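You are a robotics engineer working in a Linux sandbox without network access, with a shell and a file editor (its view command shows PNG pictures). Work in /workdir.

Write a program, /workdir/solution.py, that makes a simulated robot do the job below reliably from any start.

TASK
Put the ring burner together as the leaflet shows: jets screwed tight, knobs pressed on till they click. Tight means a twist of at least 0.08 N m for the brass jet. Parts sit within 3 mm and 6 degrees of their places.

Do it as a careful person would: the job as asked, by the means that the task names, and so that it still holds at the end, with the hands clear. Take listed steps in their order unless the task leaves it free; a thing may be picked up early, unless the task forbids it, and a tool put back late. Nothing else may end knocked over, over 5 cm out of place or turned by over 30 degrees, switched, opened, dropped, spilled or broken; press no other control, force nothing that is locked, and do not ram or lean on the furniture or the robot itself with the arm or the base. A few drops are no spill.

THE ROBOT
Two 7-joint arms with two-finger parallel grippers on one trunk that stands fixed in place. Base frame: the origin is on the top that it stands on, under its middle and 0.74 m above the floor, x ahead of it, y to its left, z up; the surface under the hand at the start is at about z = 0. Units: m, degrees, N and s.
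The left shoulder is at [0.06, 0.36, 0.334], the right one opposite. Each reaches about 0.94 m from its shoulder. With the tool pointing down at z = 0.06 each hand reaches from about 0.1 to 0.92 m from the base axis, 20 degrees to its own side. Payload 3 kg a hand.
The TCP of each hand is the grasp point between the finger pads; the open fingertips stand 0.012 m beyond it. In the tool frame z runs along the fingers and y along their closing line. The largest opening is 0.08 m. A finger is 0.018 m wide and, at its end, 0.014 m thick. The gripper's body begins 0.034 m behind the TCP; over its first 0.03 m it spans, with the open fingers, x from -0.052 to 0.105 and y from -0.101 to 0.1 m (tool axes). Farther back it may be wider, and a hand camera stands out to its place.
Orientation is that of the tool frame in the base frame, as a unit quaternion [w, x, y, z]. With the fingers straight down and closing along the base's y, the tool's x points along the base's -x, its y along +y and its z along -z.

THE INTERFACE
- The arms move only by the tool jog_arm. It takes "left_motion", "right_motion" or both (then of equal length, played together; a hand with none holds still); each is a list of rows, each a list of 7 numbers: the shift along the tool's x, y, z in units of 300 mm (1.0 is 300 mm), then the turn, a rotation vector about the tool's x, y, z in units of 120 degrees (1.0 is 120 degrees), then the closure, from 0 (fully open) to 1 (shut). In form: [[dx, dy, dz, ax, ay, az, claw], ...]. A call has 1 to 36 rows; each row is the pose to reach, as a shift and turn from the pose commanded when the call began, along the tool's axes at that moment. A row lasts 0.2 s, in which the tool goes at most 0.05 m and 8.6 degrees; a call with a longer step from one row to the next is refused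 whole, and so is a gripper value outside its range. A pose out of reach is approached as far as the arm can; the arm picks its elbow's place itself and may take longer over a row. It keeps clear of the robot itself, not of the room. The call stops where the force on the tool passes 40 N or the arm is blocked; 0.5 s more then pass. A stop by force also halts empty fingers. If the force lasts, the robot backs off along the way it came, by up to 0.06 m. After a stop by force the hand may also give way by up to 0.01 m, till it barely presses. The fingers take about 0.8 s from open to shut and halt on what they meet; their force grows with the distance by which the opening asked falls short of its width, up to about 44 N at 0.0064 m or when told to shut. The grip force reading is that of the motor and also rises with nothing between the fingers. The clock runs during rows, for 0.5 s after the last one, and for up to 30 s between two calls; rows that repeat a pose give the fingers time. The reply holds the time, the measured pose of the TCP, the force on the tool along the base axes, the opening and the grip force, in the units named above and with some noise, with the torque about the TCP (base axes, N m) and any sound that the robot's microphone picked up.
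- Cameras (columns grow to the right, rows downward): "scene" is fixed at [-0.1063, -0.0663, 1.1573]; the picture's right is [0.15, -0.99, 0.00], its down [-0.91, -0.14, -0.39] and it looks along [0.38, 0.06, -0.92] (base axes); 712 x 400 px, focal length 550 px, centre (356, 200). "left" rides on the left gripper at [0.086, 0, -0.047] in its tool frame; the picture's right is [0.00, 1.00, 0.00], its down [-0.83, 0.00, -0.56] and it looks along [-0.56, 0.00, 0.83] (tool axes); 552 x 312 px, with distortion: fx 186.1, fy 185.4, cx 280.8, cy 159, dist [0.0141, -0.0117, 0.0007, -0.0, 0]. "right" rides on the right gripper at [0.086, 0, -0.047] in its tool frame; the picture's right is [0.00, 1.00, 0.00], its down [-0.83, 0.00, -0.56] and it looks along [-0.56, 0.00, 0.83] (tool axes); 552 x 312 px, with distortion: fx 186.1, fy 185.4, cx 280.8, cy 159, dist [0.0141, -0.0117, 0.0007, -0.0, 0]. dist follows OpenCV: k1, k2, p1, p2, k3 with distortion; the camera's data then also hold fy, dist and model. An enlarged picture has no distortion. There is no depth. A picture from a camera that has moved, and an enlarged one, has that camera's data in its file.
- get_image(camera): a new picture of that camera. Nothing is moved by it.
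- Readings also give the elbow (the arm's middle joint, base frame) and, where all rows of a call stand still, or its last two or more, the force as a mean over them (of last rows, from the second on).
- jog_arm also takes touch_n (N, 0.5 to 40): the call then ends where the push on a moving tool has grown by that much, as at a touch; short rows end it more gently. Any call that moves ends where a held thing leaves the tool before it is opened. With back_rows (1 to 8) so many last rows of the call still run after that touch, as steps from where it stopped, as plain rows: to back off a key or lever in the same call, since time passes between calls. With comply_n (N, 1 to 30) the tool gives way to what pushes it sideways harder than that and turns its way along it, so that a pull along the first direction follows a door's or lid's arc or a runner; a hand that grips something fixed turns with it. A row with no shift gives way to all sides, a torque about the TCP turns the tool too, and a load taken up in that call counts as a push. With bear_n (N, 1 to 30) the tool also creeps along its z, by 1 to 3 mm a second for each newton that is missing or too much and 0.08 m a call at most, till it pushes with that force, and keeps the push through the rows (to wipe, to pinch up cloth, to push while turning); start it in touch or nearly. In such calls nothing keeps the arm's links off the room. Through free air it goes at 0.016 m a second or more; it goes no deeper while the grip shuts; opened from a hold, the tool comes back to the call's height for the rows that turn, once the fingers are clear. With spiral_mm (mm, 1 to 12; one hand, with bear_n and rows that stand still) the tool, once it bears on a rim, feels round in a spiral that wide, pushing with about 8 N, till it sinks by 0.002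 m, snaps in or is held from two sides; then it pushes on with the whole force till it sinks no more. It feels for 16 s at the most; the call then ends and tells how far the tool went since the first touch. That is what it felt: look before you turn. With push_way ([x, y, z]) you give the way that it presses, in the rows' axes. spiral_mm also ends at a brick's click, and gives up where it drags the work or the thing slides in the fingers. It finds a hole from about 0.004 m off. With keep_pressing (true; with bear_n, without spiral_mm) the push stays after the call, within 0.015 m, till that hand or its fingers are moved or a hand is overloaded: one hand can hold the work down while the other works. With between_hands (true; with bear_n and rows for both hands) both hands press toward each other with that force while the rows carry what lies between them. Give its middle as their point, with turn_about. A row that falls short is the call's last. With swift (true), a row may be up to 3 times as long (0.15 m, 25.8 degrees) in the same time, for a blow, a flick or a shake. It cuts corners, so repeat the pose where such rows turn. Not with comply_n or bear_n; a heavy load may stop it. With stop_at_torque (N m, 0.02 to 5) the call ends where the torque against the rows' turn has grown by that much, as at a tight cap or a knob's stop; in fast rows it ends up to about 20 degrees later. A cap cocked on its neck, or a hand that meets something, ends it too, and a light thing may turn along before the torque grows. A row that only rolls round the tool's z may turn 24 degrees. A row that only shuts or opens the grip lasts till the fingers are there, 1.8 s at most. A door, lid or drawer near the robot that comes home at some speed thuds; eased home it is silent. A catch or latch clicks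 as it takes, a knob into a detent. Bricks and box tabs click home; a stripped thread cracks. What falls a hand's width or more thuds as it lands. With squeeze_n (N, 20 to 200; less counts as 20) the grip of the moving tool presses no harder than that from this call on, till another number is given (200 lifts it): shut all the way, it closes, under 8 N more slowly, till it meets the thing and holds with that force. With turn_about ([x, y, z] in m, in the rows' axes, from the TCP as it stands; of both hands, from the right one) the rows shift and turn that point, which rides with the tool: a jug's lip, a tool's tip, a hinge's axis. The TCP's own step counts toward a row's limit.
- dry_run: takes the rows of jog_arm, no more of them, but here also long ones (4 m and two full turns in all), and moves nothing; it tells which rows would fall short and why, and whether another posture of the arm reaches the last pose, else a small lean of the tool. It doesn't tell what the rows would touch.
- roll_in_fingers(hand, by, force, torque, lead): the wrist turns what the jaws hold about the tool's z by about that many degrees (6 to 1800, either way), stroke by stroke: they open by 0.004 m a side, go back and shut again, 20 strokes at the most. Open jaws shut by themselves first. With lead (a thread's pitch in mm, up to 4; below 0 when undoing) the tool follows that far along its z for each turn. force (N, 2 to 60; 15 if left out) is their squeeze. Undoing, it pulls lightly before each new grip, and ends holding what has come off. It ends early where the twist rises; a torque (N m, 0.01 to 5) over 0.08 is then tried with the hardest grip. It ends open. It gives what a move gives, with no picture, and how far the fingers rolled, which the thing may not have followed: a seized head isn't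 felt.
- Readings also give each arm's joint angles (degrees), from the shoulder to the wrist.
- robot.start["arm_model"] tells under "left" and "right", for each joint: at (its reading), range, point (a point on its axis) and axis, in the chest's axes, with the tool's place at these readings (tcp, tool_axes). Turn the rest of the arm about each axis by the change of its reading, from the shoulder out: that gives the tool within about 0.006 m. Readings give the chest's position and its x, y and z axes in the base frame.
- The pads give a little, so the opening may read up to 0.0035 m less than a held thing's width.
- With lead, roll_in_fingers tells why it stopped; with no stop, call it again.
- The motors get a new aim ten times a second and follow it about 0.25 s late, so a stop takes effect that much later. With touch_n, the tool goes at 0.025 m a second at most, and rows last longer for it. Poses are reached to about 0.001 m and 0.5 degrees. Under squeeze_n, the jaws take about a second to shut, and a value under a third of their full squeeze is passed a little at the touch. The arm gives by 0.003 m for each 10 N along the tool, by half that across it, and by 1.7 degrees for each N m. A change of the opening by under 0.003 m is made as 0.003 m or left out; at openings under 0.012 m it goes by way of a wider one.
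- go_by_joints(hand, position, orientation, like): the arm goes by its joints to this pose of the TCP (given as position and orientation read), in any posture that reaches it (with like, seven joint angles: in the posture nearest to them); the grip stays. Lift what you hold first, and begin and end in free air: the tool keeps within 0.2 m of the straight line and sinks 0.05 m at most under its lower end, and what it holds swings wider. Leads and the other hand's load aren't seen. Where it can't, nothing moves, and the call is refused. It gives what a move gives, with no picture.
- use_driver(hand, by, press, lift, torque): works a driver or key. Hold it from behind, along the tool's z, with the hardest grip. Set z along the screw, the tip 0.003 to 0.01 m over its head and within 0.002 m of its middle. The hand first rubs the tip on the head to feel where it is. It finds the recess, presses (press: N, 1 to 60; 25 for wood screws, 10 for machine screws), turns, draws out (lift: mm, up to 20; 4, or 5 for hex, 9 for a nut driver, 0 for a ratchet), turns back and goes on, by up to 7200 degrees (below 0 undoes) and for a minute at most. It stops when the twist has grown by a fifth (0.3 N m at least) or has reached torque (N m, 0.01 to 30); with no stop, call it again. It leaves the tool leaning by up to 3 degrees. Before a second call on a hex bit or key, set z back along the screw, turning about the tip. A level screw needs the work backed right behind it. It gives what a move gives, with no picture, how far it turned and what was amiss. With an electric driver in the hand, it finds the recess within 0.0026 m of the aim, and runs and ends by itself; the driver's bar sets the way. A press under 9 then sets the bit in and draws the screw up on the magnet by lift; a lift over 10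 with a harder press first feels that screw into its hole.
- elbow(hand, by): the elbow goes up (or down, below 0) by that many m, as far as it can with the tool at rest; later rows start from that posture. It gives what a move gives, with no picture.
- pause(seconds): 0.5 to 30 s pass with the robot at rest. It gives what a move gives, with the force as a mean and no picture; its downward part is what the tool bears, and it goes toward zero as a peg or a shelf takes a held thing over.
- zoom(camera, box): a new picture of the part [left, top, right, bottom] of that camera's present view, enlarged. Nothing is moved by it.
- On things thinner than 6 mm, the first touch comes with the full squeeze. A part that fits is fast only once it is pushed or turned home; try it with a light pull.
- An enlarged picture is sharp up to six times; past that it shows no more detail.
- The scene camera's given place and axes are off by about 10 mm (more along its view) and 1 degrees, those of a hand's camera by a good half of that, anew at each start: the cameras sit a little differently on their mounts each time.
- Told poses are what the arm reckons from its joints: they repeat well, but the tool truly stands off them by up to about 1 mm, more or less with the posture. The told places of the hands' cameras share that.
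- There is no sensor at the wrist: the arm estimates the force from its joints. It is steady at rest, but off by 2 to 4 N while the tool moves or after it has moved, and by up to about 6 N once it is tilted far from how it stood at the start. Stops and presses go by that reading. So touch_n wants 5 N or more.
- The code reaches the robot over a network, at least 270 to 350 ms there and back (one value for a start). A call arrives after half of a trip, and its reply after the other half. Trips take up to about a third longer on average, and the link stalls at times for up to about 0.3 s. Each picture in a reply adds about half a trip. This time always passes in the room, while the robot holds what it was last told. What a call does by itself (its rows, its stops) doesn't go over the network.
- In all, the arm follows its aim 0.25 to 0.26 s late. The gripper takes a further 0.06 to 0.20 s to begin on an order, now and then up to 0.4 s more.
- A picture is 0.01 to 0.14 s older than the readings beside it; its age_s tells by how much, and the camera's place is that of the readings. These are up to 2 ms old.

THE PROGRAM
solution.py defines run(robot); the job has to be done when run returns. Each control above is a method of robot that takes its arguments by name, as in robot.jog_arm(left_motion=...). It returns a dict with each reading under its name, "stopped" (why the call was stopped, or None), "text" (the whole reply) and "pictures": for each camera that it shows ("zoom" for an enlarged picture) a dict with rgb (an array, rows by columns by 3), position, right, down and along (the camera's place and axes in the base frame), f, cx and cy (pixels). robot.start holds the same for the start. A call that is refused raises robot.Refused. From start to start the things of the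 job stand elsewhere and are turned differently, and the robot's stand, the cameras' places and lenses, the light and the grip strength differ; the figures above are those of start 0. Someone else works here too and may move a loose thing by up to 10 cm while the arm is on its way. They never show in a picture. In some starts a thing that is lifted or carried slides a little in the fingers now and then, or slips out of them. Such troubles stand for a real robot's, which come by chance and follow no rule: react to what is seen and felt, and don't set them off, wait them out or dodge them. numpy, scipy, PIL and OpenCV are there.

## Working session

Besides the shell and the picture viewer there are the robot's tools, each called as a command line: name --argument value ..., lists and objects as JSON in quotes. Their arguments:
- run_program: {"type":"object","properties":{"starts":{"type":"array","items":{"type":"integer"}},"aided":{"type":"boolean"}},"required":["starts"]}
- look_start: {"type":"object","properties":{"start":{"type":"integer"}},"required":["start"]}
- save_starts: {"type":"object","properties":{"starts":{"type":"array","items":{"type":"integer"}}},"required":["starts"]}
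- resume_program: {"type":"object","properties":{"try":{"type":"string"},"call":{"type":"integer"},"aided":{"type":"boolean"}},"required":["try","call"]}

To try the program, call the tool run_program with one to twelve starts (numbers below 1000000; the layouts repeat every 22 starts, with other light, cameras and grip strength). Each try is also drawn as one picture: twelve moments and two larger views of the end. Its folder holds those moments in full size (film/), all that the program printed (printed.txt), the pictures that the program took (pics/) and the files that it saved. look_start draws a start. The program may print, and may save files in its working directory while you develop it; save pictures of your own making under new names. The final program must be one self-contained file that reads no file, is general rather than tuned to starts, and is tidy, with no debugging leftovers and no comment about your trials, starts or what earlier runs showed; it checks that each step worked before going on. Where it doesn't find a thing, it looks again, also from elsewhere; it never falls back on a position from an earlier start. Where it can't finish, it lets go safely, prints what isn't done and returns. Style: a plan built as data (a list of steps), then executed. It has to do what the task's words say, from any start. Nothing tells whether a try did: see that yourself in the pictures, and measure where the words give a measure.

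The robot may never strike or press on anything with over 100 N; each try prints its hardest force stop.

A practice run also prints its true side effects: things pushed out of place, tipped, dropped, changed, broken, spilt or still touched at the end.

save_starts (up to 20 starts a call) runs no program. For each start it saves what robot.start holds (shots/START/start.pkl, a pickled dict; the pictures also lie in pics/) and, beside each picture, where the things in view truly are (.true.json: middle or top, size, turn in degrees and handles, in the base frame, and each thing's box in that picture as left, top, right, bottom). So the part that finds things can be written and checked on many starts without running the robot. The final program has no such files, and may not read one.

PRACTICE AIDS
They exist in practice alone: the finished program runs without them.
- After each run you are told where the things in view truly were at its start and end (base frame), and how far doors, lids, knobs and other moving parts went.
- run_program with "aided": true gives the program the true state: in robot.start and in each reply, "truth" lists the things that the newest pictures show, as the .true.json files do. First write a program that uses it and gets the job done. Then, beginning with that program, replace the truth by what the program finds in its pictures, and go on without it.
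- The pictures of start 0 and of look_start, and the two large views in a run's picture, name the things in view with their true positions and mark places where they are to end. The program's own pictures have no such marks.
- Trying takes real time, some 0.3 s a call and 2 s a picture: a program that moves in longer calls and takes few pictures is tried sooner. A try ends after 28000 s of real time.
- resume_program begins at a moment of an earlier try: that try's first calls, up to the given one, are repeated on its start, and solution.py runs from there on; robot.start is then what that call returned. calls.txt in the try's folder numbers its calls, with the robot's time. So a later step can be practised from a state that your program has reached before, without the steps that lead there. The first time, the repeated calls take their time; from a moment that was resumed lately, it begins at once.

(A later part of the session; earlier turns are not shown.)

```bash
cd /workdir && cat src/h_moves.py src/j_plan.py
```

```text
# ---------------------------------------------------------------- choosing grips and ways

HOVER = 55 * MM
TABLE = np.stack(np.meshgrid(np.arange(0.04, 0.72, CELL), np.arange(-0.84, 0.76, CELL)), -1).reshape(-1, 2)
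UPRIGHT, LYING = 0, 90
# The room in mm that the fingers and the rest of the hand need. Less is asked of a move the further it has come.
Margins = namedtuple("Margins", "fingers palm")
PICK_PLANNED, PICK_SEEN = Margins(0.7, 3), Margins(0, 1.5)
SEAT_PLANNED, SEAT_HELD, SEAT_SEEN = Margins(-1.2, 4.5), Margins(-1.8, 2.5), Margins(-2.5, 1.5)
# What a move costs more each time that it went wrong or that the arm fell short in it, and when it is given up.
WENT_WRONG, FELL_SHORT, GIVEN_UP = 6, 25, 45
# The tool comes to the hover pose in the posture q and goes on to the final pose with its fingers at the gap.
# The part, so wide between the pads, has the pose held_at in the tool's frame.
Move = namedtuple("Move", "cost arm q hover final gap width held_at")


def eased(margins, by):
    return Margins(margins.fingers - by / 2, margins.palm - by)


def nudged(move, final):
    """The move with a slightly different final pose, or None where that is far from its own."""
    if close(final, move.final, 8, 6):
        return move._replace(final=final, hover=shifted(final, move.hover[:3, 3] - move.final[:3, 3]))
    return None


def varied(options, count):
    """So many of the first moves, leaving out those that are much like an earlier one."""
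    given = []
    for move in options:
        if not any(move.arm is other.arm and np.abs(move.q - other.q).max() < 0.6 for other in given):
            given.append(move)
            yield move
            if len(given) == count:
                return


def grip_poses(grip):
    """Tool poses in a part's frame, the same once the closing fingers have turned the part into line, and their costs."""
    found = []
    for tip, lean, degrees, aside, skew in itertools.product(*grip[1:6]):
        height, lined_up = tip + 6 * abs(np.cos(np.radians(lean))) + 9 * abs(np.sin(np.radians(lean))), 90 * round(skew / 90)
        T = mm(R=turn(Z, degrees)) @ mm(*aside, height, turn(Y, 180 + lean)) @ mm(z=-6)
        found.append((T @ mm(R=turn(Z, skew)), T @ mm(R=turn(Z, lined_up)),
                      abs(lean) / 15 + 1.5 * grip.tips.index(tip) + abs(skew - lined_up) / 5))
    return map(np.array, zip(*found))


def hand_costs(poses, gap, bodies, own=(), margins=PICK_PLANNED):
    """What it costs that the hand comes near things at these poses; infinite where it touches them or its own part."""
    fingers, costs = finger_points(gap), np.zeros(len(poses))
    tips = fingers[:, 2] > 7 * MM
    for points, needed, ample in [(fingers[tips], margins.fingers, 0.7), (PALM.skin(10 * MM), margins.palm, 15),
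                                  (fingers[~tips], margins.fingers, 5)]:
        for chunk in np.array_split(np.flatnonzero(np.isfinite(costs)), len(poses) // 200 + 1):
            if len(chunk):
                placed = apply(poses[chunk], points)
                room = np.minimum(clearance(placed, bodies), placed[..., 2].min(1)) / MM
                free = np.minimum(room, clearance(placed, own) / MM) > needed
                costs[chunk] += np.where(free, 3 * np.maximum(1 - room / ample, 0), np.inf)
    return costs


def hover_poses(finals, backs, gap, bodies, margins):
    """For each final pose the first of the poses so far back from which the hand gets there, and which have one."""
    palm, fingers = PALM.skin(10 * MM), finger_points(gap)
    needed = np.repeat((margins.palm, margins.fingers), (len(palm), len(fingers))) * MM - 0.5 * MM
    hovers, found = finals.copy(), np.zeros(len(finals), bool)
    for back in backs:
        free = ~found
        for share in 1, 0.65, 0.3:
            hands = apply(shifted(finals, share * back)[free], np.vstack([palm, fingers]))
            free[free] = clearance(hands, bodies, needed) > 0
        hovers[free], found = shifted(finals, back)[free], found | free
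    return hovers, found


def moves(room, arms, finals, ways_in, costs, gap, width, holds):
    """Moves to the cheaper final poses from the hover poses that ways_in gives for them, the best first."""
    order = np.argsort(costs)[:min(720, np.isfinite(costs).sum())]
    holds, found = np.broadcast_to(holds, finals.shape), {arm: [] for arm in arms}
    for first in range(0, len(order), 72):
        wanting = [arm for arm in arms if len(found[arm]) < 6]
        if not wanting:
            break
        hovers, free = ways_in(finals[order[first:first + 72]])
        hovers, chosen = hovers[free], order[first:first + 72][free]
        for arm in wanting if free.any() else ():
            q, strains = room.postures(arm, finals[chosen])
            q, good = room.follow(arm, q, hovers)
            places = hovers[:, :3, 3]
            rises, outward = np.maximum(TRAVEL_HEIGHT - places[:, 2:], 0), unit((places - arm.links.shoulder) * (1, 1, 0))
            good &= np.isfinite(strains) & np.any(
                [room.follow(arm, q, shifted(hovers, rises * (Z + lean * outward)))[1] for lean in (0, 0.7)], axis=0)
            for index, hover, posture, strain in zip(chosen[good], hovers[good], q[good], strains[good]):
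                way, blame = np.abs(posture - arm.q).max(), room.blame(arm, finals[index])
                cost = costs[index] + strain + min(2.0, 3 * way) + 0.15 * way + blame
                if blame < GIVEN_UP:
                    found[arm].append(Move(cost, arm, posture, hover, finals[index], gap, width, holds[index]))
    return sorted(itertools.chain(*found.values()), key=lambda move: move.cost)


def from_above(height, gap, bodies, margins):
    return lambda finals: hover_poses(finals, [height * MM * Z], gap, bodies, margins)


def slightness(kind, holds):
    """What it costs that the pads reach only a little over the line along which a round part is widest."""
    if not kind.spine:
        return 0.0
    x, _, z = np.moveaxis(apply(holds, np.outer(kind.spine, Z) * MM), -1, 0) / MM
    depth = np.minimum(9 - np.abs(x), 12 - z).max(1)
    return np.where(depth > 2.5, 1.5 * np.maximum(5 - depth, 0), np.inf)


def picks(room, kind, T, grip, bodies, price=lambda held_at: 0.0):
    """Moves that bring the open fingers round a part at T; the price of a hold says how well it serves later."""
    poses, lined_up, costs = grip_poses(grip)
    margins = eased(PICK_PLANNED, room.daring)
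    centred = T @ poses
    possible = (centred[:, 2, 2] < -0.3) & (np.abs(centred[:, 2, 1]) < (0.45 if abs(T[2, 2]) > 0.7 else 0.15))
    possible &= angle(T[:3, 2], Z) <= grip.steepest
    costs = costs[possible] + 4 * np.abs(centred[possible, 2, 1])
    lifts = np.array([0, 1.5, 3, 4.5][:2 if T[2, 2] > 0.99 else 4])
    centred, lined_up = (np.vstack([shifted(T @ column[possible], lift * MM * Z) for lift in lifts])
                         for column in (poses, lined_up))
    holds = np.linalg.inv(lined_up) @ T
    costs = (costs + lifts[:, None]).ravel() + slightness(kind, holds)
    costs[np.isfinite(costs)] += [price(held_at) for held_at in holds[np.isfinite(costs)]]
    centred, holds, costs = (column[np.isfinite(costs)] for column in (centred, holds, costs))
    for rank, (margin, sweep) in enumerate(grip.openings if len(costs) else ()):
        finals, gap = centred @ mm(y=sweep), (grip.width + 2 * (margin + abs(sweep))) * MM
        total = costs + 2 * rank + hand_costs(finals, gap, bodies, [(kind.shape, T)], margins)
        if sweep:
            total += hand_costs(finals, grip.width * MM, bodies, margins=margins)
            total[np.abs(headroom(kind.shape, finals @ holds, bodies) - headroom(kind.shape, T, bodies)) > MM] = np.inf

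        def ways_in(finals):
            backs = -finals[:, :3, 2], Z, unit(Z * 2 + finals[:, :3, 2] * (1, 1, 0))
            return hover_poses(finals, [HOVER * back for back in backs], gap, bodies + [(kind.shape, T)], margins)

        yield from moves(room, room.arms, finals, ways_in, total, gap, grip.width * MM, holds)


def seating_costs(kind, finals, gap, bodies, margins):
    return hand_costs(shifted(finals, kind.stop * MM * Z), gap, bodies, margins=margins)


def seatings(room, arm, kind, held_at, width, seat, bodies, margins=SEAT_PLANNED):
    """Moves that put a held part on its seat."""
    if angle(held_at[:3, 2], -Z) > max(abs(lean) for grip in kind.grips for lean in grip.leans) + 5:
        return []
    finals = np.array([seat @ mm(R=turn(Z, degrees)) @ inverse(held_at) for degrees in kind.turns])
    gap = width + kind.slack * MM
    return moves(room, [arm], finals, from_above(kind.entry + 22, gap, bodies, margins),
                 seating_costs(kind, finals, gap, bodies, margins), gap, width, held_at)


def righting(kind, held_at, aim):
    """The tool's tilt that sets a held part down nearest to the aimed tilt, and how far it stays off it."""
    hand = np.vstack([finger_corners(0), PALM.creases[0]])
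    tilts = np.arange(-70, 71)
    ups = np.c_[np.sin(np.radians(tilts)), np.zeros(len(tilts)), -np.cos(np.radians(tilts))]
    needed = np.where(hand[:, 2] > 0, 0.8 * MM, 6 * MM)
    drops = (ups @ apply(held_at, kind.shape.creases[0][::5]).T).min(1) - (ups @ hand.T - needed).min(1)
    misses = np.abs(np.degrees(np.arccos(np.clip(ups @ held_at[:3, 2], -1, 1))) - aim)
    misses = np.where(drops > 0, 200 + 10 * drops / MM, misses)
    best = np.argmin(misses + np.abs(tilts) / 10)
    return tilts[best], misses[best]


def free_spots(room, shape, near, bodies):
    """Level places on the board or the table with room around them, spread out, the nearest first."""
    spots = floors(TABLE[(TABLE[:, 0] > 0.16) & (TABLE[:, 0] < 0.52) & (np.abs(TABLE[:, 1]) < 0.66)], bodies)
    spots = spots[spots[:, 2] < BOARD_TOP + 2 * MM]
    ring = circle(shape.radius + 10 * MM, 0, 10 * MM)[0]
    under = clearance((spots[:, None] + ring - 2 * MM * Z)[..., None, :], [(BOARD, room.board)]) < 0
    level = under.all(1) | (spots[:, 2] < 2 * MM) & ~under.any(1)
    around = np.vstack([circle(radius * shape.radius, z * MM, 10 * MM)[0] for z in (15, 60) for radius in (0.1, 0.5, 1)])
    others = [body for body in bodies if body[0] is not BOARD]
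    chosen = []
    for spot in sorted(spots[level & (clearance(spots[:, None] + around, others) > 22 * MM)],
                       key=lambda spot: np.linalg.norm(spot - near)):
        if len(chosen) < 14 and all(np.linalg.norm(spot - other) > 35 * MM + 5 * MM * len(chosen) for other in chosen):
            chosen.append(spot)
    return chosen


def set_downs(room, arm, kind, held_at, width, tilt, spot, bodies):
    """Moves that put a held part down on the spot, with the tool at that tilt."""
    finals = np.array([resting(kind.shape, pointing_down(yaw, tilt) @ held_at[:3, :3], spot) @ inverse(held_at)
                       for yaw in range(0, 360, 20)])
    gap = width + 12 * MM
    finals = shifted(finals, max(spot[2] + MM - apply(finals[0], finger_points(gap))[:, 2].min(), 0) * Z)
    return moves(room, [arm], finals, from_above(30, gap, bodies, PICK_PLANNED), hand_costs(finals, gap, bodies),
                 gap, width, held_at)


def come_to_rest(kind, T, aim):
    """The pose that a part takes when it is let go at T, close to the aimed tilt."""
    R = swing(T[:3, 2], Z if aim == UPRIGHT else T[:3, 2] * (1, 1, 0)) @ T[:3, :3]
    ground = np.r_[apply(T, kind.shape.middle)[:2], apply(T, kind.shape.creases[0])[:, 2].min()]
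    return turned_right(kind, resting(kind.shape, R, ground), [], [])


class Planner:
    """Chooses how a part gets to its seat: straight from where it lies, or by way of setting it down anew."""

    def __init__(self, room, kind, seat, bodies):
        self.room, self.kind, self.seat, self.bodies = room, kind, seat, bodies + room.barred
        self.seating_costs, self.onward_costs = {}, {}

    def can_come(self, move):
        """Whether the empty hand gets to the move."""
        return Passage(self.room, move.arm, self.bodies, move.gap).route(Room.parked(move.arm), move.q) is not None

    def can_carry(self, q, move):
        """Whether the loaded hand gets from the posture q to the move."""
        passage = Passage(self.room, move.arm, self.bodies, move.width, self.kind, move.held_at)
        return passage.route(passage.raised(q), move.q) is not None

    def seating(self, arm, q, held_at, width, margins=SEAT_PLANNED):
        """The best move that takes the held part from the posture q to its seat, or None."""
        options = seatings(self.room, arm, self.kind, held_at, width, self.seat, self.bodies, margins)
        return next((move for move in options[:2] + options[2::3][:3] if self.can_carry(q, move)), None)

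    def seating_cost(self, move):
        axes = move.held_at[:3, 2:].round(3).ravel(), move.held_at[:3, 0].round(1) * (self.kind.turns != ALL_ROUND)
        key = (move.arm, *np.concatenate(axes))
        if key not in self.seating_costs:
            options = seatings(self.room, move.arm, self.kind, move.held_at, move.width, self.seat, self.bodies)
            self.seating_costs[key] = options[0].cost if options else np.inf
        return self.seating_costs[key]

    def direct(self, T):
        """The best move that takes the part at T in a hold in which it can be seated, or None."""
        best = None
        for rank, grip in enumerate(self.kind.grips):
            bound = best.cost - 1 if best else np.inf
            if bound < 6 + 3 * rank:
                break
            options = [move._replace(cost=move.cost + 2 * rank + self.seating_cost(move) / 2)
                       for move in itertools.islice(picks(self.room, self.kind, T, grip, self.bodies), 40)]
            options = sorted((move for move in options if move.cost < bound), key=lambda move: move.cost)
            best = next((move for move in varied(options, 4)
                         if self.can_come(move) and self.seating(move.arm, move.q, move.held_at, move.width)), best)
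        return best

    def righting_picks(self, T, aim):
        """Moves that take the part at T in a hold in which it can be set down at the aimed tilt."""

        def price(held_at):
            miss = righting(self.kind, held_at, aim)[1]
            return miss / 5 if miss < 0.85 * self.kind.regrips[aim].play else np.inf

        for grip in self.kind.regrips[aim].grips:
            yield from varied(picks(self.room, self.kind, T, grip, self.bodies, price), 4)

    @cached_property
    def spots(self):
        return free_spots(self.room, self.kind.shape, self.seat[:3, 3], self.bodies)

    def onward_cost(self, move, aim):
        """What it costs to take the part on from where the move sets it down at the aimed tilt."""
        T = come_to_rest(self.kind, move.final @ move.held_at, aim)
        key = tuple(T[:3, 2:].round(2).ravel())
        if key not in self.onward_costs:
            onward = self.direct(T) if aim == UPRIGHT else self.indirect(T, [UPRIGHT])
            self.onward_costs[key] = onward.cost if onward else np.inf
        return self.onward_costs[key]

    def put_down(self, arm, q, held_at, width, aim, anyhow=False, content=np.inf):
        """The best move from the posture q that sets the part down at the aimed tilt in a handy place, or anyhow.

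        The search ends at the first place from which taking the part on costs less than content."""
        tilt, miss = righting(self.kind, held_at, aim)
        if miss >= self.kind.regrips[aim].play and not anyhow:
            return None
        options = [move._replace(cost=move.cost + 0.2 * rank + 2 * choice) for rank, spot in enumerate(self.spots)
                   for choice, move in enumerate(varied(
                       set_downs(self.room, arm, self.kind, held_at, width, tilt, spot, self.bodies), 2))]
        priced = ((0 if anyhow else self.onward_cost(move, aim), move) for move in sorted(options, key=lambda move: move.cost))
        found = []
        for onward, move in itertools.islice((pair for pair in priced if np.isfinite(pair[0])), 6):
            if self.can_carry(q, move):
                found.append(move._replace(cost=move.cost + onward))
                if onward < content:
                    break
        return min(found, key=lambda move: move.cost, default=None)

    def parking(self, arm, anyhow):
        """The best move that sets the arm's part down, upright if its hold allows that, and the aimed tilt."""
        aims = [aim for aim, regrip in self.kind.regrips.items() if righting(self.kind, arm.held_at, aim)[1] < regrip.play]
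        for aim, forced in [(aim, False) for aim in aims[:1]] + anyhow * [(min(aims, default=UPRIGHT), True)]:
            if move := self.put_down(arm, arm.q, arm.held_at, arm.held_width, aim, forced, 16 if aim == UPRIGHT else 28):
                return move, aim
        return None, None

    def indirect(self, T, aims=(UPRIGHT, LYING)):
        """The best move that takes the part at T so that it can be set down in a handier way, or None."""
        for aim in filter(self.kind.regrips.get, aims if T[2, 2] < 0.85 else [UPRIGHT]):
            for move in self.righting_picks(T, aim):
                if self.can_come(move) and self.put_down(move.arm, move.q, move.held_at, move.width, aim):
                    return move._replace(cost=move.cost + 10 + aim)
        return None
# ---------------------------------------------------------------- the plan (lengths in mm, angles in degrees)

ALL_ROUND = tuple(range(0, 360, 15))
ANY_LEAN = [lean for lean in range(-175, 181, 5) if abs(lean) <= 70 or lean % 15 == 0]
# A family of grips: the width between the pads, how far over the part's foot the fingertips may end, how far the tool
# may lean off the part's axis, the turns about that axis at which it may come, how far off the axis, its own turns,
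# its openings (the room that an open finger leaves, and how far the closing fingers sweep the part along), and how
# far the part may be tilted.
Grip = namedtuple("Grip", "width tips leans approaches asides skews openings steepest",
                  defaults=((0,), ALL_ROUND, ((0, 0),), (0,), ((5, 0), (2.5, 0)), 180))
# A way of setting a part down: how many degrees off the aimed tilt it may be let go, and the grips that take it for that.
Regrip = namedtuple("Regrip", "play grips")


def leaning(width, tips, approaches=ALL_ROUND):
    return tuple(Grip(width, tips, leans, approaches) for leans in ((0,), (-15, 15), (-30, 30)))


@dataclass(frozen=True, eq=False)
class Kind:
    name: str
    shape: Shape
    colour: str
    grips: tuple                        # those in which it can be seated, the better ones first
    regrips: dict                       # the ways of setting it down, by their tilts
    entry: float                        # the height over its seat at which it begins to meet its mates
    turns: tuple = ALL_ROUND            # the turns about its axis at which it sits right
    stop: float = 0                     # the height over its seat below which the hand can't follow it
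    slack: float = 7                    # how far the fingers open to let it go there
    sway: float = ANY_SWAY              # how far it may tilt on the way
    spine: tuple = ()                   # the heights at which a round part has its full width
    reversible: bool = False
    attitudes: tuple = SMALL_ATTITUDES


def small(name, shape, colour, grips, **others):
    """A kind of round part that fits between the fingers and may lie any way."""
    usual, length = grips[0], 2 * shape.middle[2] / MM
    sweep = (FULL_GAP / MM - usual.width) / 2 - 2.5
    leaned = usual._replace(leans=ANY_LEAN)
    swept = leaned._replace(openings=[(2.5, share * sweep) for share in (-0.5, 0.5, -1, 1)])
    shallow = Grip(usual.width, (max(usual.tips) + 3, max(usual.tips) - 3), range(-40, 41, 5), asides=((-7, 0), (7, 0)),
                   openings=[(2.5, share * sweep) for share in (0, -0.5, 0.5)], steepest=25)
    skewed = usual._replace(leans=(-90, 90), skews=(-30, -15, 15, 30), openings=((9, 0),))
    endwise = Grip(length, (length / 2 - 9,), (-90, 90), skews=(75, 90, 105), openings=((7, 0),))
    regrips = {UPRIGHT: Regrip(26, (leaned, shallow, swept)), LYING: Regrip(26, (leaned, skewed, endwise, swept))}
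    spine = tuple(z for z in range(int(length) + 1) if shape.distance(np.array([usual.width / 2 - 1.6, 0, z]) * MM) < 0.3 * MM)
    return Kind(name, shape, colour, grips, regrips, spine=spine, **others)


def ring(name, shape, colour, **others):
    """A kind of large, heavy ring, which is taken across its band and kept level."""
    grips = (Grip(45, (5,), asides=((0, -68), (0, 68))),)
    return Kind(name, shape, colour, grips, {UPRIGHT: Regrip(26, grips)}, slack=3.5, sway=8,
                attitudes=RING_ATTITUDES, **others)


SUPPORT_GRIPS = (*leaning(10, (66,), (180,)), Grip(10, (66,), (0, -15, 15), (0,)),
                 Grip(10, (74,), (35, 45), (180,), ((25, 0), (35, 0))))
BY_FACES = Grip(10, (66, 45, 20), ANY_LEAN, (0, 180))
BY_EDGES = Grip(21, (42, 30), (-65, -55, -45, 45, 55, 65), (90, 270), ((-4, 0), (4, 0)))
SUPPORT_REGRIPS = {UPRIGHT: Regrip(3, (BY_FACES, BY_EDGES)),
                   LYING: Regrip(26, (BY_FACES, Grip(21, (45, 30, 10), (-105, -90, -75, 75, 90, 105), (90, 270))))}
KINDS = {kind.name: kind for kind in [
    ring("flame ring", FLAME_RING, "brass", entry=6, stop=2),
    small("flame cap", CAP, "brass", (Grip(56, (5.5,)),), entry=5, stop=1.5, slack=3),
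    small("collar", COLLAR, "copper", leaning(43.6, (2, 7, 11)), entry=60, stop=17, reversible=True),
    small("knob", KNOB, "red", leaning(33.5, (2, 6, 10)), entry=12),
    small("jet", JET, "brass", (Grip(17, (2,)),), entry=8.5),
    ring("burner ring", BURNER_RING, "grey", entry=7.5, turns=(0, 180)),
    small("tube", TUBE, "grey", leaning(36, (30, 18, 8)), entry=32),
    small("cup", CUP, "grey", leaning(56, (2, 7, 10)), entry=7.5),
    Kind("pan support", SUPPORT, "black", SUPPORT_GRIPS, SUPPORT_REGRIPS, entry=27, turns=(0,),
         attitudes=SUPPORT_ATTITUDES)]}

# A step fastens a part of a kind on its seat in the frame, where it rests on the parts of the steps named as mates.
Step = namedtuple("Step", "name kind seat mates fasten")


def build_plan():
    studs = dict(zip(("middle", "right", "left"), STUDS))
    rows = [(f"{side} jet", "jet", mm(*at, 28), (), Job.screw) for side, at in studs.items()]
    rows += [(f"{side} tube", "tube", mm(*at, 20), (), Job.set_in) for side, at in studs.items()]
    rows += [(f"{side} collar", "collar", mm(*at, 23), (f"{side} tube",), Job.slip_over) for side, at in studs.items()]
    rows += [("cup", "cup", mm(z=75.4), ("middle tube",), Job.set_in),
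             ("burner ring", "burner ring", mm(z=75.4), ("right tube", "left tube"), Job.set_in),
             ("flame ring", "flame ring", mm(z=87.4), ("burner ring",), Job.set_in),
             ("flame cap", "flame cap", mm(z=87.7), ("cup",), Job.set_in)]
    rows += [(f"pan support {number}", "pan support", at @ mm(z=35), (), Job.set_in)
             for number, at in enumerate(SOCKETS, 1)]
    rows += [(f"{side} knob", "knob", mm(*at, 36), (), Job.press) for side, at in zip(("right", "left"), STEMS)]
    return [Step(name, KINDS[kind], seat, mates, fasten) for name, kind, seat, mates, fasten in rows]


def run(robot):
    plan = build_plan()
    job = Job(robot, plan)
    try:
        for step in plan:
            job.carry_out(step)
    except Setback as setback:
        print(f"Stopped: {setback}.")
    job.withdraw()
    undone = [step.name for step in plan if step.name not in job.done]
    print(f"Not done: {', '.join(undone)}." if undone else "The burner is put together.")
```

```bash
cd /workdir && cat src/i_job.py
```

```text
# ---------------------------------------------------------------- doing the job

ATTEMPTS = 12
# Camera points for each arm, round by round, from which the whole table is looked over.
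SURVEYS = [([(0.31, y, 0.38) for y in (0.48, 0.24, 0.0)], [(0.31, y, 0.38) for y in (-0.64, -0.42, -0.2)]),
           ([(0.42, y, 0.36) for y in (0.56, 0.34, 0.12)], [(0.42, y, 0.36) for y in (-0.54, -0.32, -0.1)]),
           ([(0.24, y, 0.36) for y in (0.6, 0.1, -0.14)], [(0.24, y, 0.36) for y in (-0.6, -0.1, 0.14)])]
# Camera points in the frame's axes (mm) from which each camera is calibrated, and what they must take in.
CALIBRATION_EYES = [(-170, 0, 190), (-60, -130, 190), (-60, 130, 190), (60, 0, 210), (-60, 0, 230)]
CALIBRATION_SIGHTS = [(0, -85, 30), (0, 85, 30), (-155, -45, 40), (-155, 45, 40), (15, 0, 30)]


class Job:
    def __init__(self, robot, plan):
        self.room, self.plan = Room(robot), {step.name: step for step in plan}
        self.done = {}
        self.surveys = itertools.cycle(SURVEYS)
        self.latest = None

    def seat(self, step):
        return self.room.frame @ step.seat

    def planner(self, kind, *left_out):
        """A planner for the next step that needs a part of that kind."""
        step = next(step for step in self.plan.values() if step.kind is kind and step.name not in self.done)
        return Planner(self.room, kind, self.seat(step), self.room.bodies(*left_out))

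    # ------------------------------------------------------------ looking

    def sweep(self, arm, eyes):
        views = []
        for eye in eyes:
            try:
                self.room.station(arm, np.array(eye), [(x, eye[1] + y, 0) for x in (0.09, 0.6) for y in (-0.2, 0.2)])
            except Setback as setback:
                print(f"A view is left out: {setback}.")
                continue
            views += [arm.look([(x + a, eye[1] + y + b, BOARD_TOP) for a in (-0.14, 0.14) for b in (-0.12, 0.12)], 0)
                      for x in (0.21, 0.47) for y in (-0.1, 0.1)]
        return views

    def calibrate_cameras(self):
        frames, sights = [], apply(self.room.frame, np.array(CALIBRATION_SIGHTS) * MM)
        for arm in self.room.arms[::-1]:
            views = []
            for eye in CALIBRATION_EYES:
                self.room.station(arm, apply(self.room.frame, np.array(eye) * MM), sights)
                views.append(arm.look(sights, 0))
            frames.append(calibrate(arm, views, self.room.frame))
        self.room.board = self.room.frame = blend(*frames, [0.5])[0]

    def explain_known(self, views, *sought):
        """Takes all that is known out of the views, but for the sought things."""
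        room = self.room
        for view in views:
            spared = np.any([view.covered(thing.kind.shape, thing.T) for thing in sought], axis=0)
            for shape, T in room.fixtures[1:] + [(LEAFLET, room.board)]:
                view.explain(shape, T, list(view.colours), spared)
            for shape, T in view.hand:
                view.explain(shape, T, list(view.colours))
            view.explain(BOARD, room.board)
            view.explain(FRAME, room.frame, ["black"])
            view.explain(FITTINGS, room.frame, ["brass"])
        for thing in room.things:
            if thing.T is not None and thing not in sought:
                explain(views, thing.kind, thing.T)

    def follow_frame(self, views):
        """Finds a frame that has been shifted, with all that is fitted to it; tells whether it had been."""
        room, views = self.room, showing(views, FRAME, self.room.frame)[:6]
        starts = [shifted(room.frame @ mm(R=turn(Z, yaw)), (*step, 0))
                  for yaw in range(-20, 21, 4) for step in 50 * MM * square(2) if np.hypot(*step) < 0.12]
        slid = sorted((slide(FRAME, T, views, 27 * MM) for T in starts if views), key=lambda pair: -pair[1])
        options = [(max(1.25 * agreement(FRAME, room.frame, views)[0], 0.15), room.frame)]
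        for T in [room.frame] + [T for T, _ in slid[:4]]:
            T = fit(FRAME, T, views, certainty((5, 5, 0.01), (0.01, 0.01, 3)), reaches=(6, 4, 2.5, 1.5, 0.9, 0.5))[0]
            options.append((agreement(FRAME, T, views)[0], T))
        T = max(options, key=lambda option: option[0])[1]
        if close(T, room.frame, 2.5, 0.8):
            return False
        for thing in self.done.values():
            thing.T = T @ inverse(room.frame) @ thing.T
        room.frame = T
        return True

    def take_stock(self):
        """Looks over the table until the frame and all parts that aren't fitted yet are found."""
        room, views = self.room, []
        missing = Counter(step.kind for step in self.plan.values() if step.name not in self.done)
        for survey in itertools.islice(self.surveys, len(SURVEYS)):
            fresh = [view for arm, eyes in zip(room.arms, survey) for view in self.sweep(arm, eyes)]
            if room.frame is None:
                room.board = room.frame = find_frame(fresh)
                if room.frame is None:
                    continue
                self.calibrate_cameras()
            elif not views:
                self.follow_frame(fresh)
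            if not views:
                room.things = list(self.done.values())
            self.explain_known(fresh)
            views += fresh
            for kind in filter(missing.get, KINDS.values()):
                for T in search(kind, missing[kind], views, TABLE, room.bodies()):
                    room.things.append(Thing(kind, T))
                    missing[kind] -= 1
                    if self.racked(room.things[-1]) and not self.done:
                        room.holders.append(resting(HOLDER, swing(T[:3, 2], Z) @ T[:3, :3], np.r_[T[:2, 3], BOARD_TOP]))
            if not any(missing.values()):
                return

    @staticmethod
    def racked(thing):
        """Whether the part stands in a holder or a socket."""
        return thing.kind.shape is SUPPORT and thing.T[2, 2] > 0.95

    def find(self, arm, thing, border, reach):
        """Looks for a loose part within so many cells of where it was; tells whether it is there."""
        view = arm.look(apply(thing.T, thing.kind.shape.creases[0]), border * MM)
        shape, bodies = thing.kind.shape, self.room.bodies(thing)
        if self.racked(thing):
            T = fit(shape, thing.T, [view], certainty((1, 1, 0.5), (0.4, 0.4, 1)), bodies)[0]
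            if agreement(shape, T, [view], bodies, thing.kind.colour)[0] > 0.3:
                thing.T = T
                return True
        self.explain_known([view], thing)
        places = apply(thing.T, shape.middle)[:2] + CELL * square(reach)
        for thing.T in search(thing.kind, 1, [view], places, bodies, thing.T):
            return True
        return False

    def spot(self, arm, thing):
        """Finds a loose part afresh: from where the hand is, else from higher up."""
        if self.find(arm, thing, 12, 1) or self.find(arm, thing, 90, 5):
            return
        ground = thing.T[:3, 3] * (1, 1, 0)
        for aside in (-0.05, 0, 0.3), (0.05, 0.06, 0.28), (0.14, -0.05, 0.28):
            with suppress(Setback):
                self.room.station(arm, ground + aside, ground + np.c_[0.13 * square(1), np.zeros(9)])
                if self.find(arm, thing, 120, 6):
                    return
        thing.T = None
        raise Setback(f"the {thing.kind.name} is not where it was")

    def measure_held(self, arm):
        """Finds how the held part sits in the fingers; it counts as unmoved unless the picture says otherwise."""
        shape, expected, axes = arm.held.kind.shape, arm.T @ arm.held_at, arm.T[:3, :3]
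        views = [arm.look(apply(expected, shape.creases[0]), 15 * MM)]
        T = fit(shape, expected, views, certainty((0.6, 0.6, 0.5), 1, axes), reaches=(2, 1.2, 0.7, 0.4))[0]
        options = [(max(1.15 * agreement(shape, T, views)[0], 0.15), T)]
        for slid, swung in itertools.product((0, 6), (0, -15, 15)):
            start = shifted(turned(expected, turn(axes[:, 1], swung), arm.T[:3, 3]), -slid * MM * Z)
            T = fit(shape, start, views, certainty((3, 0.6, 3), (2, 6, 1), axes), reaches=(5, 3, 2, 1.2, 0.7, 0.4))[0]
            options.append((agreement(shape, T, views)[0], T))
        arm.held_at = inverse(arm.T) @ max(options, key=lambda option: option[0])[1]

    def make_sure_of_frame(self, arm):
        """Looks at the whole frame from higher up, and comes back unless it has been shifted."""
        here = arm.aim
        self.room.rise(arm)
        if self.follow_frame([arm.look(apply(self.room.frame, FRAME.creases[0][::20]), 60 * MM)]):
            raise Setback("the frame has been shifted")
        arm.glide(here, 15 * MM)

    def measure_seat(self, arm, step):
        """Finds the step's seat from close by."""
        room, seat = self.room, self.seat(step)
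        views = [arm.look(apply(seat, step.kind.shape.creases[0]), border * MM) for border in (15, 90)]
        load = [(arm.held.kind.shape, arm.T @ arm.held_at)] if arm.held else []
        for play in 1, 0.1:
            frame = fit(FRAME, room.frame, views, certainty((1, 1, play), 0.15 * play), room.bodies(FRAME) + load)[0]
            if abs((frame @ step.seat)[2, 3] - seat[2, 3]) < 2 * MM:
                break
        if agreement(FRAME, frame, views[1:], room.bodies(FRAME) + load)[0] < 0.3:
            self.make_sure_of_frame(arm)
        shifts = []
        for name in filter(self.done.get, step.mates):
            mate, due = self.done[name], frame @ self.plan[name].seat
            T = fit(mate.kind.shape, pose(due[:3, 3], mate.T[:3, :3]), views, certainty((1, 1, 0.3), 0.2),
                    room.bodies(mate) + load)[0]
            shifts.append(T[:3, 3] - due[:3, 3])
        return shifted(pose((frame @ step.seat)[:3, 3], seat[:3, :3]), np.mean(shifts, axis=0) / 2 if shifts else 0)

    # ------------------------------------------------------------ handling

    def loose(self, kind=None):
        return [thing for thing in self.room.things
                if kind in (None, thing.kind) and not thing.fitted and thing.T is not None]

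    def taking(self, things):
        """The best move that takes one of the things on its way to a seat, and that thing."""
        for way in Planner.direct, Planner.indirect:
            options = [(way(self.planner(thing.kind, thing), thing.T), thing) for thing in things]
            if any(move for move, _ in options):
                return min(options, key=lambda option: option[0].cost if option[0] else np.inf)
        return None, None

    def in_the_way(self, things):
        """A loose part that can be taken, and without which one of the things could."""
        for thing in things:
            others = sorted(self.loose(), key=lambda other: clearance(apply(thing.T, thing.kind.shape.skin()),
                                                                      [(other.kind.shape, other.T)]))
            for other in [other for other in others if other not in things][:3]:
                planner = self.planner(thing.kind, thing, other)
                if (planner.direct(thing.T) or planner.indirect(thing.T)) and self.taking([other])[0]:
                    return other
        return None

    def choose(self, step):
        """The part to take next for the step, and the move that takes it."""
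        if any(thing.T is None for thing in self.room.things) or not self.loose(step.kind):
            self.take_stock()
        things = self.loose(step.kind)
        if not things:
            raise Setback(f"no {step.kind.name} was found")
        things = [thing for thing in things if self.off_seat(step, thing.T)[0] < 25] or things
        move, thing = self.taking(things)
        if move is None and (other := self.in_the_way(things)):
            move, thing = self.taking([other])
        if move is None:
            things[0].T = None
            self.room.shunned.clear()
            raise Setback(f"the fingers can't get at a {step.kind.name}")
        return move, thing

    def off_seat(self, step, T):
        """How many mm a part at T is beside its seat and over it."""
        way = (T[:3, 3] - self.seat(step)[:3, 3]) / MM
        return np.hypot(*way[:2]), way[2]

    def approach(self, move):
        self.latest = move
        if not close(move.arm.T, move.hover, 15, 12):
            self.room.travel(move.arm, move.q, None if move.arm.held else move.gap)

    def followed(self, move, thing, before):
        """The move taken along with a part that is seen close to where it was thought to be, or None."""
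        middle = apply(before, thing.kind.shape.middle)
        R = swing(before[:3, 2], thing.T[:3, 2]) if thing.kind.turns == ALL_ROUND else thing.T[:3, :3] @ before[:3, :3].T
        final = shifted(turned(move.final, R, middle), apply(thing.T, thing.kind.shape.middle) - middle)
        margins = eased(PICK_SEEN, self.room.daring)
        clear = np.isfinite(hand_costs(final[None], move.gap, self.room.bodies(thing), margins=margins)[0])
        return nudged(move, final) if clear else None

    def pick(self, step):
        """Closes a hand on the handiest part for the step, and gives its arm."""
        move, thing = self.choose(step)
        for _ in range(6):
            before = thing.T
            self.approach(move)
            self.spot(move.arm, thing)
            if followed := self.followed(move, thing, before):
                self.approach(followed)
                self.grasp(followed, thing)
                return move.arm
            move = self.taking([thing])[0]
            if move is None:
                raise Setback(f"the fingers can't get at that {thing.kind.name}")
        raise Setback(f"the {thing.kind.name} is not seen the same way twice")

    def grasp(self, move, thing):
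        arm = move.arm
        if abs(arm.gap - move.gap) > 2 * MM:
            arm.set_gap(move.gap)
        arm.glide(move.hover)
        if not arm.can_reach(move.final):
            raise Shortfall(f"the {arm.name} arm can't reach the {thing.kind.name}")
        arrived = arm.creep(move.final) or arm.creep(move.final)
        if arrived:
            arm.set_gap(0)
        excess = np.clip(move.gap - move.width - 7 * MM, 2.5 * MM, 8 * MM)
        if not arrived or not move.width - 5 * MM < arm.gap < move.width + excess:
            arm.set_gap(move.gap)
            arm.glide(move.hover, 10 * MM)
            raise Setback(f"the fingers did not get round the {thing.kind.name}")
        miss = apply(inverse(move.final), arm.T[:3, 3]) * (1, 0, 1)
        arm.held, arm.held_at, arm.held_width = thing, shifted(move.held_at, -miss), move.width
        thing.T = None

    def lift(self, arm):
        arm.glide(shifted(arm.aim, 35 * MM * Z), 10 * MM)
        self.room.rise(arm)

    def let_go(self, arm, gap):
        """Opens the fingers and draws the hand back."""
        thing, arm.held = arm.held, None
        thing.T = arm.T @ arm.held_at
        arm.set_gap(gap)
        clear = shifted(arm.T, -22 * MM * arm.T[:3, 2])
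        arm.jog(between(arm.aim, clear, 6 * MM))
        with suppress(Shortfall):
            arm.glide(shifted(clear, max(40, thing.kind.entry - thing.kind.stop + 10) * MM * Z), 15 * MM)

    def set_down(self, arm, anyhow=True):
        """Puts the held part on a free spot, upright if it can, and looks how it has come to rest."""
        thing, skin = arm.held, arm.held.kind.shape.skin()
        self.measure_held(arm)
        move, aim = self.planner(thing.kind).parking(arm, anyhow)
        if move is None:
            raise Setback(f"there is no place to set the {thing.kind.name} down")
        self.approach(move)
        floor = apply(move.final @ move.held_at, skin)[:, 2].min()
        self.measure_held(arm)
        final = shifted(move.final, (floor - apply(move.final @ arm.held_at, skin)[:, 2].min()) * Z)
        if arm.creep(shifted(final, 3 * MM * Z)):
            arm.creep(shifted(final, -0.3 * MM * Z), MM)
        self.let_go(arm, move.gap)
        thing.T = come_to_rest(thing.kind, thing.T, aim)
        self.spot(arm, thing)

    def seating(self, arm):
        return self.planner(arm.held.kind).seating(arm, arm.q, arm.held_at, arm.held_width, SEAT_HELD)

    def bring(self, arm, step):
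        """Carries the held part to just over its seat; gives the move that seats it, or None where none does."""
        move = self.seating(arm)
        for _ in range(4):
            if move is None:
                return None
            self.approach(move)
            self.measure_held(arm)
            move = nudged(move, move.final @ move.held_at @ inverse(arm.held_at))
            if move and np.isfinite(seating_costs(step.kind, move.final[None], move.gap, self.room.bodies(), SEAT_SEEN)[0]):
                correction = self.measure_seat(arm, step)[:3, 3] - self.seat(step)[:3, 3]
                move = move._replace(final=shifted(move.final, correction))
                arm.glide(shifted(move.hover, correction))
                if not arm.can_reach(move.final):
                    raise Shortfall(f"the {arm.name} arm can't reach the seat of the {step.name}")
                above = shifted(move.final, (step.kind.entry + 3) * MM * Z)
                arm.glide(above, 8 * MM)
                arm.trim(above)
                return move
            move = self.seating(arm)
        raise Setback(f"the {step.kind.name} does not keep still in the fingers")

    # ------------------------------------------------------------ fastening

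    @staticmethod
    def short_of(arm, move):
        return (arm.T[2, 3] - move.final[2, 3]) / MM

    def lower(self, arm, step, move, depth):
        """Lowers the held part until it rests at most so many mm over its seat, feeling for the way in if need be."""
        for options in {}, {}, {"spiral_mm": 3}, {"spiral_mm": 5}:
            arm.bear(-Z, 10, 1 if options else 1.2 + max(self.short_of(arm, move), 0) / 12, **options)
            if self.short_of(arm, move) <= depth:
                return
        raise Setback(f"the {step.name} stays {self.short_of(arm, move):.0f} mm over its seat")

    def set_in(self, arm, step, move):
        self.lower(arm, step, move, step.kind.stop + 2)
        self.let_go(arm, move.gap)

    def slip_over(self, arm, step, move):
        end = shifted(move.final, step.kind.stop * MM * Z)
        arm.creep(shifted(move.final, (step.kind.entry - 12) * MM * Z), 2 * MM)
        if self.short_of(arm, move) > step.kind.entry - 10 or not arm.creep(end):
            self.lower(arm, step, move, step.kind.stop + 8)
        self.let_go(arm, move.gap)

    def screw(self, arm, step, move):
        self.lower(arm, step, move, 6.8)
        thing, tight = arm.held, False
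        thing.T, arm.held = self.room.frame @ step.seat, None
        for _ in range(3):
            if not tight:
                reply = arm.call("roll_in_fingers", hand=arm.name, by=1800, force=15, torque=0.12, lead=1.0)
                tight = "rose to the torque" in reply["text"]
        arm.held = thing
        self.let_go(arm, max(arm.gap, move.gap))
        if not tight:
            raise Setback(f"the {step.name} did not come tight")

    def press(self, arm, step, move):
        thing = arm.held
        self.lower(arm, step, move, 7.5)
        for force in 20, 30:
            if not thing.clicked:
                arm.bear(-Z, force, 2)
        if not thing.clicked:
            arm.jog(between(arm.aim, shifted(arm.aim, -5 * MM * Z), 0.5 * MM))
        arm.bear(-Z, 6, 2)
        self.let_go(arm, move.gap)
        if not thing.clicked:
            raise Setback(f"the {step.name} did not click")

    def sits(self, step, thing, seat, views):
        """Whether the views show the part on its seat; it counts as seated unless it clearly looks otherwise."""
        shape, bodies = step.kind.shape, self.room.bodies(thing)
        seated = pose(seat[:3, 3], swing(thing.T[:3, 2], seat[:3, 2]) @ thing.T[:3, :3])
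        T = fit(shape, seated, views, certainty((0.5, 0.5, 0.2), (0.5, 0.5, 2)), bodies)[0]
        options = [(1.3 * agreement(shape, T, views, bodies)[0], T)]
        for height in np.arange(0, step.kind.entry + 4, 5):
            T = fit(shape, shifted(seated, height * MM * Z), views, certainty((0.7, 0.7, 3), 3), bodies)[0]
            options.append((agreement(shape, T, views, bodies)[0], T))
        share, thing.T = max(options, key=lambda option: option[0])
        miss = (thing.T[:3, 3] - seat[:3, 3]) / MM
        return share > 0.28 and np.hypot(*miss[:2]) < 4.5 and miss[2] < 2.8 and angle(thing.T[:3, 2], Z) < 5

    def check(self, arm, step, thing):
        """Looks whether the part sits on its seat, in doubt also from elsewhere."""
        seat, views = self.measure_seat(arm, step), []
        points = apply(seat, step.kind.shape.creases[0])
        for aside in None, (-0.13, 0, 0.17), (0, -0.13 * np.sign(seat[1, 3]), 0.17):
            if aside:
                self.room.station(arm, seat[:3, 3] + aside, points[::20])
            views.append(arm.look(points, 15 * MM))
            if self.sits(step, thing, seat, views[-2:]):
                thing.fitted, self.done[step.name] = True, thing
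                return
        raise Setback(f"the {step.name} does not sit right")

    # ------------------------------------------------------------ one step

    def holding(self):
        return next((arm for arm in self.room.arms if arm.held), None)

    def begun(self, arm, step):
        """The move that goes on with a part which was taken where it already sits in its mates, or None."""
        T = arm.T @ arm.held_at
        beside, over = self.off_seat(step, T)
        if arm.held.kind is step.kind and beside < 5 and over < step.kind.entry and angle(T[:3, 2], Z) < 5:
            return self.latest._replace(final=shifted(arm.T, -over * MM * Z))
        return None

    def fit_part(self, step):
        for _ in range(6):
            arm, move = self.holding(), None
            if arm is None:
                arm = self.pick(step)
                if not (move := self.begun(arm, step)):
                    self.lift(arm)
            thing = arm.held
            if thing.kind is step.kind and (move := move or self.bring(arm, step)):
                step.fasten(self, arm, step, move)
                return self.check(arm, step, thing)
            self.set_down(arm)
        raise Setback(f"the {step.kind.name} can't be got into a grip that seats it")

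    def shun(self, setback):
        """Makes the latest move less welcome."""
        if self.latest:
            self.room.shunned.append((self.latest, FELL_SHORT if isinstance(setback, Shortfall) else WENT_WRONG))
        self.latest = None

    def carry_out(self, step):
        self.room.shunned.clear()
        for attempt in range(ATTEMPTS):
            try:
                if self.holding() and attempt % 3 == 2:
                    self.room.rise(self.holding())
                    self.set_down(self.holding(), anyhow=False)
                self.fit_part(step)
                return print(f"The {step.name} is in place.")
            except Setback as setback:
                print(f"The {step.name} needs another go: {setback}.")
                self.shun(setback)
        raise Setback(f"the {step.name} could not be fitted")

    def lay_off(self, arm):
        """Lowers the held part from where it is until it touches, and lets it go."""
        arm.creep(shifted(arm.T, -arm.T[2, 3] * Z), 10 * MM)
        self.let_go(arm, arm.held_width + 12 * MM)

    def withdraw(self):
        """Puts down whatever is still held and takes the hands up."""
        for put_down in self.set_down, self.set_down, self.set_down, self.lay_off:
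            try:
                for arm in self.room.arms:
                    if arm.held:
                        self.room.rise(arm)
                        put_down(arm)
                    self.room.rise(arm)
                return
            except Setback as setback:
                print(f"Withdrawing needs another go: {setback}.")
                self.shun(setback)
```

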